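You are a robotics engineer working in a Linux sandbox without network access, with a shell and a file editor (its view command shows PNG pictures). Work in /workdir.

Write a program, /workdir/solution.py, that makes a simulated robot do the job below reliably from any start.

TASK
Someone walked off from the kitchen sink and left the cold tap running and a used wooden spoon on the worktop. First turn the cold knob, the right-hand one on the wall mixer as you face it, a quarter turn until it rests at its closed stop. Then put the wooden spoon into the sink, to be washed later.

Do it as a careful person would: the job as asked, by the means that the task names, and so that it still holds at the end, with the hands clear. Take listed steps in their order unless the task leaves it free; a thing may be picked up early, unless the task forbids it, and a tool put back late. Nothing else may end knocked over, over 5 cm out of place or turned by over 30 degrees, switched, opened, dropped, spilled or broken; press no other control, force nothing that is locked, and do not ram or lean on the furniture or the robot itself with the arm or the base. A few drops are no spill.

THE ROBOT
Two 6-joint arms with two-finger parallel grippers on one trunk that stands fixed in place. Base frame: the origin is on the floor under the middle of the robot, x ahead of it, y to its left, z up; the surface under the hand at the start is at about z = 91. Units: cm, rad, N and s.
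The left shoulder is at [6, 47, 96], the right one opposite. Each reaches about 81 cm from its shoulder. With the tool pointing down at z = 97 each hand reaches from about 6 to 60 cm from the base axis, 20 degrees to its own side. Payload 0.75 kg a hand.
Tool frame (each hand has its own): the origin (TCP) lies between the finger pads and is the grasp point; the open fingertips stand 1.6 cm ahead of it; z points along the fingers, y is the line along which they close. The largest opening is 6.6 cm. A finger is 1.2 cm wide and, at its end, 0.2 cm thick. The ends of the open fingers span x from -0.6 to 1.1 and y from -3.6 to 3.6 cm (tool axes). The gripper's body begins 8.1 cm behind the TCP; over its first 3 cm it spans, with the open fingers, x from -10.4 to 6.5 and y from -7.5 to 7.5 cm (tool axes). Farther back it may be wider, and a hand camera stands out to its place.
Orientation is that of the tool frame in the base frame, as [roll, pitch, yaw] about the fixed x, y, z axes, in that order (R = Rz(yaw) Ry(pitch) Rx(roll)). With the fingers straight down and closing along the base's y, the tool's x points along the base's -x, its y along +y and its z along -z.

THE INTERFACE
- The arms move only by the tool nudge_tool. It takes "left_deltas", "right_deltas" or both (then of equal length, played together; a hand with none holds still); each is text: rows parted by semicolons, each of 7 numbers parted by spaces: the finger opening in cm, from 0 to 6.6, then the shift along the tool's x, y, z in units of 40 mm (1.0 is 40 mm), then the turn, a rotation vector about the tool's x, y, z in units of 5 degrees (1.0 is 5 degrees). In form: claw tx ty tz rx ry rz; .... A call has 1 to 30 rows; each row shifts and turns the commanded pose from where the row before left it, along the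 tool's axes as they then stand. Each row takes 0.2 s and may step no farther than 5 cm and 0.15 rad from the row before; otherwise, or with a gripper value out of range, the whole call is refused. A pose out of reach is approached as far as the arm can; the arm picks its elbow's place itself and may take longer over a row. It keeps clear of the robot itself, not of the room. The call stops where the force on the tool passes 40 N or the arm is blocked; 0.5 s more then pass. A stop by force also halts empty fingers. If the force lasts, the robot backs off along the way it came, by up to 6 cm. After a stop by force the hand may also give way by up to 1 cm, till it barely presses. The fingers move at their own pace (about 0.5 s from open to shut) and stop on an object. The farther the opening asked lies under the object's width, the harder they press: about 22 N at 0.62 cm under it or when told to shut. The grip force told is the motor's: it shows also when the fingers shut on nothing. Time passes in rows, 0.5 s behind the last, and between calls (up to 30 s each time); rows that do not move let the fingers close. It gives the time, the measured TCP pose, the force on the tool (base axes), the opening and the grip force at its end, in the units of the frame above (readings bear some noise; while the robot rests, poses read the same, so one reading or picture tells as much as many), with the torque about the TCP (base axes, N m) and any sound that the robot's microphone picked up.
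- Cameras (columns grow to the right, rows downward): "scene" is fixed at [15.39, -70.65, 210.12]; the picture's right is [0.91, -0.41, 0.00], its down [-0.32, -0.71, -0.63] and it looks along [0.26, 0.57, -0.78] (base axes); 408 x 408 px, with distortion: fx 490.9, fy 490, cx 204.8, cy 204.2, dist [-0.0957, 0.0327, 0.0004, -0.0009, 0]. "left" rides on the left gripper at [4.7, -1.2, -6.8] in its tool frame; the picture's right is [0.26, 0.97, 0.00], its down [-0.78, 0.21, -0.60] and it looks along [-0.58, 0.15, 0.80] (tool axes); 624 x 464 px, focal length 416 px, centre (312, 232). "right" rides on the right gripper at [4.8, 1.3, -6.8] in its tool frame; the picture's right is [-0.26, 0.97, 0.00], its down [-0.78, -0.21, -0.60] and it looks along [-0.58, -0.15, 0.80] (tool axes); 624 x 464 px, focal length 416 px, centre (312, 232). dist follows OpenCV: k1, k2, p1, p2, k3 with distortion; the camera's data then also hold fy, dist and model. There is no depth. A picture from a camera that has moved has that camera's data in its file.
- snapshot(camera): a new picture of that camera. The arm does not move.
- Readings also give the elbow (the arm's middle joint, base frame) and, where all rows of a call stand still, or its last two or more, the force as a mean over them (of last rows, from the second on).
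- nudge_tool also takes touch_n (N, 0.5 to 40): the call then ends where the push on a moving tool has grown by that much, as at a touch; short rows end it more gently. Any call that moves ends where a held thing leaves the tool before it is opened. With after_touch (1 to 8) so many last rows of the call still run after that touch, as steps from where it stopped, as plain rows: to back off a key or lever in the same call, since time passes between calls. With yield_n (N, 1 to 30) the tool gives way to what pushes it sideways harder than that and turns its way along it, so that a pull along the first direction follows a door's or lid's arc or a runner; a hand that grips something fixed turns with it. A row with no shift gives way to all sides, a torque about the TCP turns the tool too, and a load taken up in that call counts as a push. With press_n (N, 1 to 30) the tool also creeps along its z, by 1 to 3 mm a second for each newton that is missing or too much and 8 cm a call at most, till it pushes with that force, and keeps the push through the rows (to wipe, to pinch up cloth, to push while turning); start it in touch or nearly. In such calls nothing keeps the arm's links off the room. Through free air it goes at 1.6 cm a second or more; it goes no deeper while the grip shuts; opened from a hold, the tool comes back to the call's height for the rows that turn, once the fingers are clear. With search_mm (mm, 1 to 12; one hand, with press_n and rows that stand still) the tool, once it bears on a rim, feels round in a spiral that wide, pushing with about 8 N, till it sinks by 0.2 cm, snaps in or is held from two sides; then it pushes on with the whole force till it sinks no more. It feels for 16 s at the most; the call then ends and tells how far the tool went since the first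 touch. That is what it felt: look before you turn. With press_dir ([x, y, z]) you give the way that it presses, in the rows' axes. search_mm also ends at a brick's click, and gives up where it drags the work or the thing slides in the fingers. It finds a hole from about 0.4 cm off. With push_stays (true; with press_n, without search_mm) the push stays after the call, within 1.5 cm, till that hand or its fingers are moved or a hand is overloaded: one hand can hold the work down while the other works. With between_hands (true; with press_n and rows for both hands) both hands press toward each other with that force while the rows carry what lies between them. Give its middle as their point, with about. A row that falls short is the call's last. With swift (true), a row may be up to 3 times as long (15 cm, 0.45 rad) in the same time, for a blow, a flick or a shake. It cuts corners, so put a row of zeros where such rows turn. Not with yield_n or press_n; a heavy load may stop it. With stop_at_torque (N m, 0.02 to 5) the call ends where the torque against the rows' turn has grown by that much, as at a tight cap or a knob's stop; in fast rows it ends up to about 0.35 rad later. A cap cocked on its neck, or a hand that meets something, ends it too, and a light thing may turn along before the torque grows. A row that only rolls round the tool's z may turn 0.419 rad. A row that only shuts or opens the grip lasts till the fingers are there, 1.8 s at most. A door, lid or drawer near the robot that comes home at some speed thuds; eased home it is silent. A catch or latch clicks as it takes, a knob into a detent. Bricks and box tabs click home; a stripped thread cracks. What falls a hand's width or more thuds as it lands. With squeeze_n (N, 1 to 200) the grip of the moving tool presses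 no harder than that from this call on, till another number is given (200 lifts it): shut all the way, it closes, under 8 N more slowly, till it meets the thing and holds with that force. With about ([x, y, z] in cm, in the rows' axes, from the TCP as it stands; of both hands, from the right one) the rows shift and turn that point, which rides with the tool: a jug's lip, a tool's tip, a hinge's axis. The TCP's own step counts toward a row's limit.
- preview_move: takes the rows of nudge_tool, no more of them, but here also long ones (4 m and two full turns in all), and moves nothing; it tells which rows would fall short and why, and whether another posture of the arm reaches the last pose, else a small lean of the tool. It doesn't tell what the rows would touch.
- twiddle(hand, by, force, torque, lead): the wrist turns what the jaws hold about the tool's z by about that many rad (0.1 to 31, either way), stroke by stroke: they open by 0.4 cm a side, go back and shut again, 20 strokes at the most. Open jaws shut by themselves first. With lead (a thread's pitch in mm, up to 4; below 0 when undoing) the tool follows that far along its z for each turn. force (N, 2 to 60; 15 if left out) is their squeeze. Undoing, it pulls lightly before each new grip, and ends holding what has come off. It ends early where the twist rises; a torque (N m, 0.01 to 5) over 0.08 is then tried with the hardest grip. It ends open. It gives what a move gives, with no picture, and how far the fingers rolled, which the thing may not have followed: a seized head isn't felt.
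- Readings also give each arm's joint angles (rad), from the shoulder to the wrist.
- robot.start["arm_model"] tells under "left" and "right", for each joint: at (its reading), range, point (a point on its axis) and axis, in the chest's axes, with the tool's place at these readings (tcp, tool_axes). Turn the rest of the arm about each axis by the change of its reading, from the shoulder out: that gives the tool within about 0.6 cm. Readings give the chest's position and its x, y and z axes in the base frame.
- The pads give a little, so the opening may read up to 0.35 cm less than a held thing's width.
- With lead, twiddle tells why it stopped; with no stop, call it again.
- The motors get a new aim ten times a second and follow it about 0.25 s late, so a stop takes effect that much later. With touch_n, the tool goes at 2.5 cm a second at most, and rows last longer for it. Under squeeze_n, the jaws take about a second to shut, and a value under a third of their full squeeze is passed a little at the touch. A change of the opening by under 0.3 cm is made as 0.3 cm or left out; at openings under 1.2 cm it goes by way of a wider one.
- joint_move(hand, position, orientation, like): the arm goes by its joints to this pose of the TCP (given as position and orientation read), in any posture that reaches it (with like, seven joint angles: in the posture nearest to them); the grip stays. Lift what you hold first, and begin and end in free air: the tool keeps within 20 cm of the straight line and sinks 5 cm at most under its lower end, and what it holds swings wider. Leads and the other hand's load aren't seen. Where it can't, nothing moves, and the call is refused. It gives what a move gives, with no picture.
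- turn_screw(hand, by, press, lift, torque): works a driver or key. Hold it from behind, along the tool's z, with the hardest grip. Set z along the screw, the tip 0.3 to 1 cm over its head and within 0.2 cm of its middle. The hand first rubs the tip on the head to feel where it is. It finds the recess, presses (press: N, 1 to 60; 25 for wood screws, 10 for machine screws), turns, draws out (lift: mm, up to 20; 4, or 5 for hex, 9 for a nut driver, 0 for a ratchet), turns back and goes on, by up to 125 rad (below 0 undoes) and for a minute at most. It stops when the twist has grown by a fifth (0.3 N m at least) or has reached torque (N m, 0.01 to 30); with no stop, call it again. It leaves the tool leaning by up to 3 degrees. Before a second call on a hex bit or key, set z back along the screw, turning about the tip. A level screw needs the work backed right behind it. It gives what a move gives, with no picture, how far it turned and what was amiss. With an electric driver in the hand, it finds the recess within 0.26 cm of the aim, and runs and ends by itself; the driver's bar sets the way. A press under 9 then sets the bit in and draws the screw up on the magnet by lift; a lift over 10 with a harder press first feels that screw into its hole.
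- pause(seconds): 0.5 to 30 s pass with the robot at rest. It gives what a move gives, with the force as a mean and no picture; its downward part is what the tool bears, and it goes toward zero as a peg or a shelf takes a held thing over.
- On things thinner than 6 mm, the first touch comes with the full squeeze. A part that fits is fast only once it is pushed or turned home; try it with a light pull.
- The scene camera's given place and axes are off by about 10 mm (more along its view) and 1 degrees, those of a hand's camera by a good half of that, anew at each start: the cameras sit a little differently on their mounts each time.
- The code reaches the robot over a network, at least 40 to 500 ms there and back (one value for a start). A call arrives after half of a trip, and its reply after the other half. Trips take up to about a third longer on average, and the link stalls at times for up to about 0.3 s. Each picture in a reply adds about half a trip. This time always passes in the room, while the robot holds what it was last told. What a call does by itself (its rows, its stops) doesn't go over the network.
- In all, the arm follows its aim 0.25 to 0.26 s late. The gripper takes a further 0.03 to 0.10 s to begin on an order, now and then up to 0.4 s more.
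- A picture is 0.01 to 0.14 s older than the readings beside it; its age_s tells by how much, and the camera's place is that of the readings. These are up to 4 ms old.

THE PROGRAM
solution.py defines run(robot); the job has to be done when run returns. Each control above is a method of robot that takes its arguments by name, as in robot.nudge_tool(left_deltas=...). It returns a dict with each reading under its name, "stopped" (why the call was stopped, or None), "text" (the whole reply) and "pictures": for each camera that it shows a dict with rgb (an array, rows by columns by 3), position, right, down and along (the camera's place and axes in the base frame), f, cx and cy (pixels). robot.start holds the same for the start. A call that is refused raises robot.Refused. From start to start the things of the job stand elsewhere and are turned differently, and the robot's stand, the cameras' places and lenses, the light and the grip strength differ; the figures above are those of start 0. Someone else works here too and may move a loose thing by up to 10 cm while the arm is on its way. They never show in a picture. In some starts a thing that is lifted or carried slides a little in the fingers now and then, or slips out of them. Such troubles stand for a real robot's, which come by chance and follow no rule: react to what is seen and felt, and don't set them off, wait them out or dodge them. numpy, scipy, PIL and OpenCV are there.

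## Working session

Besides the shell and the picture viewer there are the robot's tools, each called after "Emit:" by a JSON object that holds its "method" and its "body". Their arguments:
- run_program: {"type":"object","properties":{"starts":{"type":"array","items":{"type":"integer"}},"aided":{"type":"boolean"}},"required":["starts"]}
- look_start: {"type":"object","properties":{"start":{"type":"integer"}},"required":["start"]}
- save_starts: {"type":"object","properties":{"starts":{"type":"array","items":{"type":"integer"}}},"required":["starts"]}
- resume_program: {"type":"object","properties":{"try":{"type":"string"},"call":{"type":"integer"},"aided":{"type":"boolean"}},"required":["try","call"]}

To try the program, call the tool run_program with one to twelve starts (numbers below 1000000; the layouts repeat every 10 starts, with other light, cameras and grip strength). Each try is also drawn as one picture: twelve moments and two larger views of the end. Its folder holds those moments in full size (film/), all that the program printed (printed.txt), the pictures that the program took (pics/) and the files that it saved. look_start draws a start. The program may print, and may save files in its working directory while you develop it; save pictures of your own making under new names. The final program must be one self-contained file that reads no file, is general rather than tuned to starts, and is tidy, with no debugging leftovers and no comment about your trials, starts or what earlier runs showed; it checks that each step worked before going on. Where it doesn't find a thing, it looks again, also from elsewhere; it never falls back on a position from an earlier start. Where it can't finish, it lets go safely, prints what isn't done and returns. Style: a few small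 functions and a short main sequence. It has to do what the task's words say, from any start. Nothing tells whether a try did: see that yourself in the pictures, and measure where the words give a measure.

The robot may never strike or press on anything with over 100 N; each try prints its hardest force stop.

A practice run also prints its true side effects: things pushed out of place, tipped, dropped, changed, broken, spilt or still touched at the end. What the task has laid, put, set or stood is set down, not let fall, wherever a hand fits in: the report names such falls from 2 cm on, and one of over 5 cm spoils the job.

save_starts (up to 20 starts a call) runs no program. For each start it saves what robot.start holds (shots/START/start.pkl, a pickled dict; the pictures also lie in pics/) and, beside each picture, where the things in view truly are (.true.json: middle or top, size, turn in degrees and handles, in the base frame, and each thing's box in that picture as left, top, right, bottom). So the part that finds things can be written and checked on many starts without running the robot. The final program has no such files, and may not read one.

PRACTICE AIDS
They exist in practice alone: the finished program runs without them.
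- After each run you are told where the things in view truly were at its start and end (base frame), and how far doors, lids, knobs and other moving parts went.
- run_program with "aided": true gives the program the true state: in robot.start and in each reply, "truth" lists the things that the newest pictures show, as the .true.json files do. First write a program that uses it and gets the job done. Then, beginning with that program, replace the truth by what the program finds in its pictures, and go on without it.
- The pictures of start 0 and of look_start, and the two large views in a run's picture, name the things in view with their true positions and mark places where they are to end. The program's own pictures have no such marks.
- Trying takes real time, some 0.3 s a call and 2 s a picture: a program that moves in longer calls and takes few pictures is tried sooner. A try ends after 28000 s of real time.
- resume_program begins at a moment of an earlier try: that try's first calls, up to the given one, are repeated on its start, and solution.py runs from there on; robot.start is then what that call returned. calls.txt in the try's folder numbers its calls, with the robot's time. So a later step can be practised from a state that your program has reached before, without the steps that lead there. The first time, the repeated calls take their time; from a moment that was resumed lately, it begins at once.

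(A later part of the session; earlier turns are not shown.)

```bash
cd /workdir && cp dev/main.py solution.py && wc -l solution.py && cat solution.py | sed -n 1,330p
```

```text
572 solution.py
"""Turns off the cold tap, then lays the wooden spoon in the sink.

The right hand finds the sink and turns the knob. The spoon is taken by the hand that reaches it. The left
hand cannot reach into the sink, so it lays the spoon on the worktop in front of it for the right hand.
Lengths are in cm and angles in degrees; a yaw or heading is counted from x toward y.
"""
from collections import namedtuple
from contextlib import suppress

import cv2
import numpy as np
from numpy.linalg import norm
from scipy.spatial.transform import Rotation

X, Y, Z = np.eye(3)
LEVEL = X + Y
WORKTOP = 91.0
SINK_DEPTH = 14.8
SINK_FRONT, SINK_BACK, SINK_SIDE, SINK_CORNER = 19.7, 23.5, 21.0, 10.0  # the flange, from the basin's middle
SPOON_MIDDLE = 0.8  # height of the spoon's outline over what it lies on
HANDLE_WIDTH, HANDLE_TAPER = 1.015, 0.012  # the opening on the spoon's middle, and its fall per cm toward the bowl
DOT_SIZE = 0.58  # the blue mark on the cold knob
OPEN = 6.6
TOOL_LENGTH = 20.0  # wrist to TCP
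EASY_REACH = 56.5  # shoulder to wrist, short of a stretched arm
GIVE = 1.5  # how far the command lies under a tool that presses down lightly
FINGERS_IN_VIEW = ([(0, 255), (175, 162), (200, 215), (160, 464), (0, 464)],  # right camera; the left mirrors it
                   [(624, 88), (470, 88), (435, 135), (440, 175), (570, 464), (624, 464)])

Spoon = namedtuple("Spoon", "centre yaw")


class Trouble(Exception):
    """A step did not go as it should."""


# Geometry

def rotation(axis, angle):
    return Rotation.from_rotvec(axis / norm(axis) * np.radians(angle)).as_matrix()


def bearing(vector):
    return np.degrees(np.arctan2(vector[1], vector[0]))


def toward(heading):
    return rotation(Z, heading) @ X


def at_height(point, z):
    return point * LEVEL + z * Z


def tool_axes(heading, raised=0.0, roll=0.0):
    """Fingers down and closing across the heading, then raised toward the heading, then rolled."""
    return rotation(Z, heading) @ rotation(Y, -raised) @ np.diag([-1.0, 1, -1]) @ rotation(Z, roll)


def roll_between(before, after):
    return np.degrees(Rotation.from_matrix(before.T @ after).as_rotvec()[2])


def lengthwise(yaw, heading):
    """The one of a line's two directions that is nearer to a heading."""
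    return heading + (yaw - heading + 90) % 180 - 90


# The arms

def steps_between(start, end, step, turn_step):
    """Equal shifts and turns from one pose to another, each in the tool's axes and nudge_tool's units."""
    shift, turn = start[1].T @ (end[0] - start[0]), Rotation.from_matrix(start[1].T @ end[1]).as_rotvec()
    n = int(max(norm(shift) / step, np.degrees(norm(turn)) / turn_step)) + 1
    return [np.r_[Rotation.from_rotvec(-turn * i / n).apply(shift) / 4, np.degrees(turn) / 5] / n for i in range(n)]


class Hand:
    """One arm. `aim` is the pose last commanded, from which the next rows are counted."""

    def __init__(self, robot, side):
        self.robot, self.side, self.claw = robot, side, OPEN
        self.shoulder = np.add(robot.start["chest position"], robot.start["arm_model"][side]["point"][1])
        self.read(robot.start)
        self.home = self.aim = self.position, self.axes

    def read(self, reply):
        self.position = np.array(reply[f"{self.side}_position"])
        self.axes = Rotation.from_euler("xyz", reply[f"{self.side}_orientation"]).as_matrix()
        self.opening = reply[f"{self.side}_opening"]

    def distance(self, place):
        return norm((place - self.shoulder) * LEVEL)

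    def holding(self):
        return self.claw == 0 and self.opening >= 0.5

    def nudge(self, steps, **options):
        """Play some rows; tells whether they were cut short."""
        rows = ";".join(" ".join(f"{v:.4f}" for v in (self.claw, *step)) for step in steps)
        reply = self.robot.nudge_tool(**{f"{self.side}_deltas": rows}, **options)
        self.read(reply)
        empty = self.claw == 0 and not self.holding()
        cut_short = bool(reply["stopped"]) or "out of reach" in reply["text"]
        if cut_short or empty:
            self.aim = self.position, self.axes
        if empty:
            raise Trouble(f"the {self.side} fingers are empty")
        return cut_short

    def glide(self, position, axes, step=3.0, turn_step=7.0, via=(), **options):
        """Go to a pose in straight lines, by way of the poses `via`; tells whether the way was cut short."""
        poses = [self.aim, *via, (position, axes)]
        steps = [s for leg in zip(poses, poses[1:]) for s in steps_between(*leg, step, turn_step)]
        self.aim = position, axes
        return any(self.nudge(steps[first:first + 30], **options) for first in range(0, len(steps), 30))

    def move(self, position, axes, step=3.0, via=()):
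        """Go to a pose. Joint friction can read as a force and stop a call, so a stop gets one more try."""
        if self.glide(position, axes, step, via=via):
            self.glide(position, axes, step / 2, via=via)
        if norm(self.position - position) > 3.5:
            raise Trouble(f"the {self.side} hand cannot get to {position.round().tolist()}")

    def grip(self, opening):
        self.claw = opening
        self.glide(*self.aim)
        return self.opening

    def touch_down(self, lowest, highest=np.inf):
        """Creep down till the tool has come to rest on something, which has to be between two heights."""
        heights = [np.inf, np.inf, self.position[2]]
        while heights[-3] - heights[-1] > 0.15 and heights[-1] > lowest:
            self.nudge(np.zeros((8, 6)), press_n=4, press_dir=(-self.axes[2]).tolist())
            self.aim = at_height(self.aim[0], self.position[2] - GIVE), self.aim[1]
            heights.append(self.position[2])
        if not lowest < heights[-1] < highest:
            raise Trouble(f"the {self.side} hand feels no surface where it should")

    def leaned(self, position, axes, pivot=None):
        """A pose, swung toward the shoulder about a pivot (or its TCP) till the wrist is within easy reach."""
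        pivot = position if pivot is None else pivot
        hinge = np.cross(pivot - self.shoulder, Z)
        for lean in range(31):
            swing = rotation(hinge, lean)
            pose = pivot + swing @ (position - pivot), swing @ axes
            if norm(pose[0] - TOOL_LENGTH * pose[1][:, 2] - self.shoulder) <= EASY_REACH:
                break
        return pose

    def look(self):
        return dict(self.robot.snapshot(camera=self.side)["pictures"][self.side], side=self.side, tcp=self.position)

    def park(self):
        """Open without sweeping, draw back clear of the worktop and go home."""
        if self.claw == 0:
            self.grip(min(self.opening + 2.8, OPEN))
        position, axes = self.aim
        if position[2] < WORKTOP + 6:
            self.move(at_height(position, WORKTOP + 7) - 2 * axes[:, 2] * LEVEL, axes, step=2)
        self.claw = OPEN
        self.move(self.aim[0] - 8 * axes[:, 2] - 4 * toward(bearing(position - self.shoulder)), axes)
        self.move(*self.home)


# Seeing

def project(picture, points, skew=(0.0, 0.0, 0.0)):
    """Pixels of base-frame points. `skew` (rad) is how far a hand is turned off its readings."""
    axes = np.column_stack([picture[key] for key in ("right", "down", "along")])
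    pivot = np.asarray(picture.get("tcp", picture["position"]))
    local = (points - pivot) @ axes @ Rotation.from_rotvec(skew).as_matrix() + (pivot - picture["position"]) @ axes
    flat = local[..., :2] / np.maximum(local[..., 2:], 0.01)
    k1, k2 = picture.get("dist", (0, 0))[:2]
    r2 = np.minimum((flat ** 2).sum(-1, keepdims=True), 1)
    return flat * (1 + k1 * r2 + k2 * r2 ** 2) * picture["f"] + [picture["cx"], picture["cy"]]


def sample(image, pixels):
    return cv2.remap(image, pixels.clip(-9, 9999).astype(np.float32), None, cv2.INTER_LINEAR, borderValue=np.nan)


def colours(picture):
    """Red, green and blue, a little smoothed, and NaN where the hand's own fingers are."""
    rgb = cv2.GaussianBlur(picture["rgb"].astype(np.float32), (0, 0), 0.8)
    if "side" in picture:
        fingers = cv2.fillPoly(np.zeros(rgb.shape[:2], np.uint8), [np.array(f) for f in FINGERS_IN_VIEW], 1) > 0
        rgb[fingers if picture["side"] == "right" else fingers[:, ::-1]] = np.nan
    return np.moveaxis(rgb, -1, 0)


def warmth(picture):
    """Higher on wood and steel than on the dark grey worktop; its differences don't depend on the exposure."""
    red, _, blue = np.log(colours(picture) + 8)
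    return red - 0.8 * blue


def contrast(inside, outside, scale):
    return np.nan_to_num(np.tanh((inside - outside) / scale))


def spoon_outline():
    """Pairs of points (x + iy) just inside and just outside the spoon's edge, with the bowl toward x."""
    sides = np.tile([1j, -1j], 16)
    round_ = np.exp(1j * np.radians(np.arange(-135, 136, 9)))
    edge = np.r_[np.repeat(np.linspace(-14, 5.5, 16), 2) + 0.6 * sides, [-15] * 5,
                 10.7 + 4.25 * round_.real + 2.4j * round_.imag]
    outward = np.r_[sides, [-1] * 5, np.exp(1j * np.angle(round_.real / 4.25 + 1j * round_.imag / 2.4))]
    return np.array([edge - 0.45 * outward, edge + 0.45 * outward])


def sink_outline():
    """Pairs of points (x + iy) inside and outside the edge of the sink's flange, close ones and wide ones."""
    front, back, side = np.subtract([SINK_FRONT, SINK_BACK, SINK_SIDE], SINK_CORNER)
    corners = np.repeat([back + side * 1j, -front + side * 1j, -front - side * 1j, back - side * 1j], 10)
    turns = np.radians(np.add.outer([0, 90, 180, 270], np.linspace(0, 90, 10))).ravel()
    corners, outward = np.r_[corners, corners[0]], np.exp(1j * np.r_[turns, 0])
    way = np.r_[0, np.cumsum(abs(np.diff(corners + SINK_CORNER * outward)))]
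    corners, outward = (np.interp(np.linspace(0, way[-1], 64, endpoint=False), way, v) for v in (corners, outward))
    edge = corners + SINK_CORNER * outward
    return np.array([np.r_[edge - 0.4 * outward, edge - outward], np.r_[edge + 0.4 * outward, edge + 2 * outward]])


def sweep(picture, outline, scale, centre, span, yaws, cell=0.4):
    """(score, place, yaw) of an outline's best match on the level plane within `span` of `centre`."""
    n, margin = int(2 * span / cell) + 1, int(abs(outline).max() / cell) + 2
    ticks = (np.arange(n + 2 * margin) - margin) * cell - span
    grid = centre + ticks[:, None, None] * X + ticks[None, :, None] * Y
    plane = sample(warmth(picture), project(picture, grid))
    matches = []
    for yaw in yaws:
        cells = np.round(outline * np.exp(1j * np.radians(yaw)) / cell) + margin * (1 + 1j)
        total = sum(contrast(*(plane[int(c.real):, int(c.imag):][:n, :n] for c in pair), scale) for pair in cells.T)
        i, j = np.unravel_index(total.argmax(), total.shape)
        matches.append((total[i, j] / outline.shape[1], grid[margin + i, margin + j], yaw))
    return max(matches, key=lambda match: match[0])


def see_sink(picture):
    """The middle of the sink's floor, or None. The camera's skew is fitted along with it."""
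    outline, image, rng = sink_outline(), warmth(picture), np.random.default_rng(0)
    _, rough, _ = sweep(picture, outline, 0.15, 50 * X + WORKTOP * Z, 30, [0])
    points = outline.real[..., None] * X + outline.imag[..., None] * Y
    skew = 0.04 if "side" in picture else 0.015
    mean, spread = np.r_[rough[:2], 0, 0, 0], np.diag([1.5, 1.5, skew, skew, skew]) ** 2
    for _ in range(20):
        trials = rng.multivariate_normal(mean, spread, 1000)
        places = (trials[:, :2] @ [X, Y] + WORKTOP * Z)[:, None]
        fits = contrast(*(sample(image, project(picture, places + p, trials[:, 2:])) for p in points), 0.15).mean(1)
        best = np.argsort(0.01 * ((trials[:, 2:] / skew) ** 2).sum(1) - fits)[:60]
        mean, spread = trials[best].mean(0), 0.7 * np.cov(trials[best].T) + 0.3 * spread
    return np.r_[mean[:2], WORKTOP - SINK_DEPTH] if fits[best].mean() > 0.3 else None


def see_spoon(picture, places, span, least, yaws=range(0, 360, 3)):
    """The spoon, if it matches at least that well near one of these places, each at its own height."""
    score, centre, yaw = max((sweep(picture, spoon_outline(), 0.3, place, span, yaws) for place in places),
                             key=lambda match: match[0])
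    return Spoon(centre, yaw) if score > least else None


def see_blue_dot(picture):
    """Where the cold knob's blue mark is, or None. Its size in the picture tells how far off it is."""
    red, green, blue = (np.nan_to_num(c / np.nanpercentile(c, 80)) for c in colours(picture))
    excess = blue - np.maximum(red, green)
    purity = cv2.GaussianBlur(excess / (blue + 0.15), (0, 0), 1.5)
    peak = np.unravel_index(purity.argmax(), purity.shape)
    _, blobs = cv2.connectedComponents((excess > excess[peak] / 2).astype(np.uint8))
    pixels = np.argwhere(blobs == blobs[peak])[:, ::-1]
    if purity[peak] < 0.3 or len(pixels) < 12 or pixels.min() == 0:
        return None
    narrow, wide = 4 * np.sqrt(np.linalg.eigvalsh(np.cov(pixels.T)))
    u, v = (pixels.mean(0) - [picture["cx"], picture["cy"]]) / picture["f"]
    ray = picture["along"] + u * np.asarray(picture["right"]) + v * np.asarray(picture["down"])
    return picture["position"] + ray * DOT_SIZE * picture["f"] / (wide - 1) if narrow > 0.6 * wide else None


def see_water(picture, sink):
    """Whether a bright upright line stands in the sink."""
    whiteness = np.nan_to_num(np.log(colours(picture).min(0) + 8))
    ridges = cv2.morphologyEx(whiteness, cv2.MORPH_TOPHAT, np.ones((1, 21), np.uint8))
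    lines = sink + np.mgrid[-5:14:0.5, -15:15:0.2, 2:22:0.5].reshape(3, -1, 40).transpose(1, 2, 0)
    return np.percentile(np.nan_to_num(sample(ridges, project(picture, lines))), 25, axis=1).max() > 0.2


def scene(robot):
    return robot.snapshot(camera="scene")["pictures"]["scene"]


# The tap

SINK_VIEWS = ((np.array([29.0, -18, 115]), tool_axes(30)),
              (np.array([20.0, -28, 120]), tool_axes(45, 25)),
              (np.array([30.0, -36, 118]), tool_axes(25, 10)))
KNOB_AXES = tool_axes(3, 89, -15)  # the hand at the start of a stroke
KNOB_CLEAR = np.array([-5, -0.3, 2.2])  # where it draws back to between strokes


def find_sink(robot, hand):
    """The middle of the sink's floor, once a view of the hand agrees with another view."""
    places = [see_sink(scene(robot))]
    for view in SINK_VIEWS:
        hand.move(*view)
        place = see_sink(hand.look())
        for other in places:
            if place is not None and other is not None and norm(other - place) < 5:
                return (2 * place + other) / 3
        places.append(place)
    raise Trouble("the sink is not to be seen")


def find_knob(hand, sink):
    """Look along the wall behind the sink for the cold knob's blue mark."""
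    for offset in ([-11, -18, 40], [-15, -8, 42], [-15, -26, 44]):
        hand.move(sink + offset, tool_axes(0, 66))
        dot = see_blue_dot(hand.look())
        if dot is not None and sink[0] + 8 < dot[0] < sink[0] + 35 and dot[2] > WORKTOP + 10:
            return dot
    raise Trouble("the cold knob is not to be seen")


def close_in(hand, dot):
    """Come up to the knob in stages, sighting its mark anew at each; gives the place to grip it."""
    for stand_off, raised in (([-14, -3, 0.5], 76), ([-6, -0.5, 0.3], 86), ([-2.5, 0, 0.5], 89)):
        hand.move(dot + stand_off, tool_axes(3, raised, -15), step=2)
        seen = see_blue_dot(hand.look())
        if seen is None or norm(seen - dot) > 1.5 + 0.5 * norm(stand_off):
            raise Trouble("the cold knob was lost from sight")
        dot = seen
    return dot + 1.7 * X
```

```bash
cd /workdir && sed -n '331,$p' solution.py
```

```text
def grip_knob(hand, centre):
    """Shut the fingers on the knob, level with its axis. The arm's sag is measured and allowed for."""
    for _ in range(4):
        hand.move(centre + 0.55 * Z, KNOB_AXES, step=1)
        too_high = hand.position[2] - centre[2] - 0.2
        if abs(too_high) < 0.4:
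            break
        hand.aim = hand.aim[0] + too_high * Z, KNOB_AXES
        hand.move(centre + KNOB_CLEAR, KNOB_AXES, step=1.5)
    if not 3.0 < hand.grip(0) < 4.5:
        raise Trouble("the knob is not between the fingers")


def seat_knob(hand):
    """Roll on a little at a time; tells whether the wrist has ceased to follow, as it does at the stop."""
    for _ in range(3):
        frame = hand.axes
        hand.glide(hand.aim[0], frame @ rotation(Z, 6))
        if roll_between(frame, hand.axes) < 1.8:
            return True
    return False


def turn_knob(hand, centre):
    """Turn clockwise in strokes till the stop is felt, or the pads have slid on well past it."""
    turned, signs = 0.0, 0
    for _ in range(10):
        grip_knob(hand, centre)
        position, frame = hand.position, hand.axes
        rolled = KNOB_AXES @ rotation(Z, np.clip(105 - turned, 15, 45))
        stopped = hand.glide(centre + 0.8 * Z, rolled, turn_step=4, stop_at_torque=0.35)
        seated = (stopped or turned > 75) and seat_knob(hand)
        stroke = roll_between(frame, hand.axes)
        turned += stroke if hand.opening > 3.5 else stroke / 2  # a narrow grip is off the axis and slides
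        signs = signs + stopped + seated if stopped or seated else 0  # signs of the stop, in a row
        # The knob's axis lies midway between the shut pads, both before and after the stroke.
        closing = np.array([frame[:, 1], hand.axes[:, 1]])
        offsets = (closing * ([position, hand.position] - centre)).sum(1)
        centre = centre + np.linalg.lstsq(closing, offsets, rcond=0.2)[0].clip(-1, 1)
        hand.grip(OPEN)
        hand.move(centre + KNOB_CLEAR, KNOB_AXES, step=1.5)
        if signs >= (2 if turned > 85 else 4) or turned > 130:
            return
    raise Trouble("the knob does not turn")


def close_tap(hand, sink):
    """Turn the knob to its stop and see that the water is off. On the last attempt, seeing that is enough."""
    for last in (False, False, True):
        at_stop = False
        try:
            centre = close_in(hand, find_knob(hand, sink))
            turn_knob(hand, centre)
            at_stop = True
            hand.move(centre + [-27, -4, 4], tool_axes(4, 65))
        except Trouble as trouble:
            print(f"At the tap: {trouble}.")
            hand.park()
        hand.move(*SINK_VIEWS[0])
        if (at_stop or last) and not see_water(hand.look(), sink):
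            return hand.move(*hand.home)
    raise Trouble("the water still runs")


# The spoon

def hand_for(place, left, right):
    in_sink = place[2] < WORKTOP - 5
    return right if in_sink or right.distance(place) < 59 else left


def guesses(robot, sink, expected):
    """Where to look for the spoon: where it should be, where the scene camera sees it, then all round."""
    if expected:
        yield expected
    middle = at_height(sink, WORKTOP + SPOON_MIDDLE)
    seen = see_spoon(scene(robot), [middle + [-7, 32, 0], middle + [-24, 0, 0]], 22, 0.45)
    if seen:
        yield seen
    yield Spoon(sink + SPOON_MIDDLE * Z, 45)
    for x, y, yaw in ((-7, 33, -30), (-22, 10, 90), (-15, 50, 0), (5, 35, -30), (-20, -25, 45)):
        yield Spoon(middle + [x, y, 0], yaw)


def find_spoon(robot, left, right, sink, expected):
    """The spoon as a hand sees it from above, and that hand, which stays there."""
    for guess in guesses(robot, sink, expected):
        hand = hand_for(guess.centre, left, right)
        if hand.distance(guess.centre) > 68:
            continue
        outward = bearing(sink - hand.shoulder)
        heading = np.clip(lengthwise(guess.yaw, outward), outward - 50, outward + 50)
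        spot = at_height(guess.centre, WORKTOP + SPOON_MIDDLE)
        hand.glide(*hand.leaned(spot - 16 * toward(heading) + 19 * Z, tool_axes(heading), spot))
        spoon = see_spoon(hand.look(), [spot, sink + SPOON_MIDDLE * Z], 16, 0.55)
        if spoon:
            return spoon, hand
        hand.move(*hand.home)
    raise Trouble("the spoon is not to be seen")


def hold_pose(hand, spoon, raised=0.0):
    """Where and how to hold a spoon whose `yaw` is the hand's heading: a little on the near side of its middle."""
    grasp = spoon.centre - 3 * toward(spoon.yaw)
    return grasp, hand.leaned(grasp + 4 * Z, tool_axes(spoon.yaw, raised))[1]


def hover(hand, spoon, outward, raised, slack):
    """Centre the fingers over the spoon till two looks agree; gives the spoon with the hand's heading as yaw."""
    bowl = spoon.yaw - lengthwise(spoon.yaw, outward)
    spoon = spoon._replace(yaw=spoon.yaw - bowl)
    for _ in range(5):
        grasp, axes = hold_pose(hand, spoon, raised)
        hand.move(grasp - 6.5 * axes[:, 2], axes)
        seen = see_spoon(hand.look(), [spoon.centre], 12, 0.35, spoon.yaw + bowl + np.arange(-20, 21, 2))
        if seen is None:
            break
        along, across, _ = (seen.centre - spoon.centre) @ rotation(Z, spoon.yaw)
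        if abs(along) > slack or abs(across) > 4:
            break
        # From so close only one end shows, so the place along the spoon is less sure than before.
        spoon = Spoon(seen.centre - 0.7 * along * toward(spoon.yaw), seen.yaw - bowl)
        if abs(across) < 0.9:
            return spoon
    raise Trouble("it is no longer where it was seen")


def pick_up(hand, spoon, raised):
    """Feel for the worktop on both sides of the handle and shut the fingers with their tips kept on it."""
    grasp, axes = hold_pose(hand, spoon, raised)
    height = WORKTOP - min(axes[2] @ tip for tip in ([1.1, 0, 1.6], [-0.6, 0, 1.6]))
    sideways = abs(axes[2, 1])
    hand.claw = 4.6
    hand.move(at_height(grasp - 0.9 * axes[:, 2], height + 1.8), axes, step=1)
    hand.touch_down(height - 1.5, height + 1 + 2.3 * sideways)
    if sideways > 0.1:  # only the lower finger has touched
        hand.grip(2.4)
        hand.touch_down(height - 1.5, height + 1)
    hand.grip(0)


def check_hold(hand, spoon, heading, slack):
    """The handle tapers, so the opening tells where along it the fingers are. Only near its middle will do."""
    meant = -3 * toward(heading) @ toward(spoon.yaw)
    felt = min((HANDLE_WIDTH - hand.opening) / HANDLE_TAPER, 6)  # no nearer to the bowl than the neck
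    if abs(felt - meant) > slack:
        raise Trouble("the fingers did not shut on the middle of the handle")


def carry(hand, heading, goal, sink):
    """Carry and turn the spoon low over the worktop and on to just over its goal; gives the height of touch."""
    position, axes = hand.position, hand.axes
    level = position[2] + 3.5
    final = tool_axes(goal.yaw, np.degrees(np.arcsin(axes[:, 2] @ toward(heading))))
    end = goal.centre - 3 * toward(goal.yaw) - 0.9 * final[:, 2]
    height = position[2] + goal.centre[2] - SPOON_MIDDLE - WORKTOP
    if hand.side == "left":
        corner = sink + [-17, 30, 0]
        route = [(corner, axes), (corner, final), (end * X + (corner - 7 * Y) * Y, final)]
    else:
        route = [(position, final)]
    for place, frame in [(position, axes)] + route:
        hand.move(at_height(place, level), frame, step=2.5)
    hand.move(at_height(end, height + 0.8), final, step=4.5, via=[hand.leaned(at_height(end, level), final)])
    return height


def take_out(hand, place):
    """Bring a spoon that has caught on the basin's wall back over a place on the worktop, rather than drop it."""
    axes = hand.aim[1]
    with suppress(Trouble):
        hand.move(*hand.leaned(at_height(hand.position, WORKTOP + 10), axes))
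        hand.move(at_height(place.centre - 3 * Y, WORKTOP + 10), tool_axes(90, 10))


def let_go(hand):
    """Set down whatever the hand still holds, right where it is, and park the hand."""
    if hand.holding():
        with suppress(Trouble):
            hand.touch_down(WORKTOP - SINK_DEPTH)
    hand.park()


def shift_spoon(hand, spoon, goal, sink, slack):
    """Pick the spoon up and bring it to just over its goal; gives the height at which it should touch."""
    raised = np.degrees(np.arccos(np.clip(-hold_pose(hand, goal)[1][2, 2], 0, 1)))
    in_line = hover(hand, spoon, bearing(sink - hand.shoulder), raised, slack)
    pick_up(hand, in_line, raised)
    check_hold(hand, spoon, in_line.yaw, slack if goal.centre[2] < WORKTOP else slack + 2)  # the basin is narrow
    return carry(hand, in_line.yaw, goal, sink)


def put_spoon_in_sink(robot, left, right, sink):
    """Look for the spoon and move it on, till it is seen lying in the sink."""
    across = bearing(sink - right.shoulder)
    in_sink = Spoon(sink - toward(across) + SPOON_MIDDLE * Z, across)
    in_front = Spoon(np.array([sink[0] - SINK_FRONT - 3.3, 0, WORKTOP + SPOON_MIDDLE]), -90)
    expected, setbacks = None, 0
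    for _ in range(16):
        spoon, hand = find_spoon(robot, left, right, sink, expected)
        if spoon.centre[2] < WORKTOP:
            hand.move(*hand.home)
            if expected is in_sink:
                return
            raise Trouble("it slipped and fell in")
        expected, goal = spoon, in_sink if hand is right else in_front
        if hand is right and hand_for(spoon.centre, left, right) is left:
            hand.move(*hand.home)
            continue
        try:
            height = shift_spoon(hand, spoon, goal, sink, slack=3.5 + setbacks / 2)
            expected = goal
            hand.touch_down(height - 2, height + 1.5)
            hand.park()
            setbacks = 0
        except Trouble as trouble:
            print(f"With the spoon: {trouble}.")
            setbacks += 1
            if hand.holding() and hand.position[2] < WORKTOP:
                expected = in_front
                take_out(hand, in_front)
            let_go(hand)
    raise Trouble("the spoon could not be brought to the sink")


def run(robot):
    left, right = Hand(robot, "left"), Hand(robot, "right")
    undone = "the tap is not closed and the spoon is not in the sink"
    try:
        sink = find_sink(robot, right)
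        close_tap(right, sink)
        undone = "the spoon is not set down in the sink"
        put_spoon_in_sink(robot, left, right, sink)
        print("Done: the tap is closed and the spoon lies in the sink.")
    except (Trouble, robot.Refused) as trouble:
        print(f"Not done: {undone}, as {trouble}.")
        for hand in (left, right):
            if norm(hand.position - hand.home[0]) > 3.5:
                with suppress(Trouble, robot.Refused):
                    let_go(hand)
```

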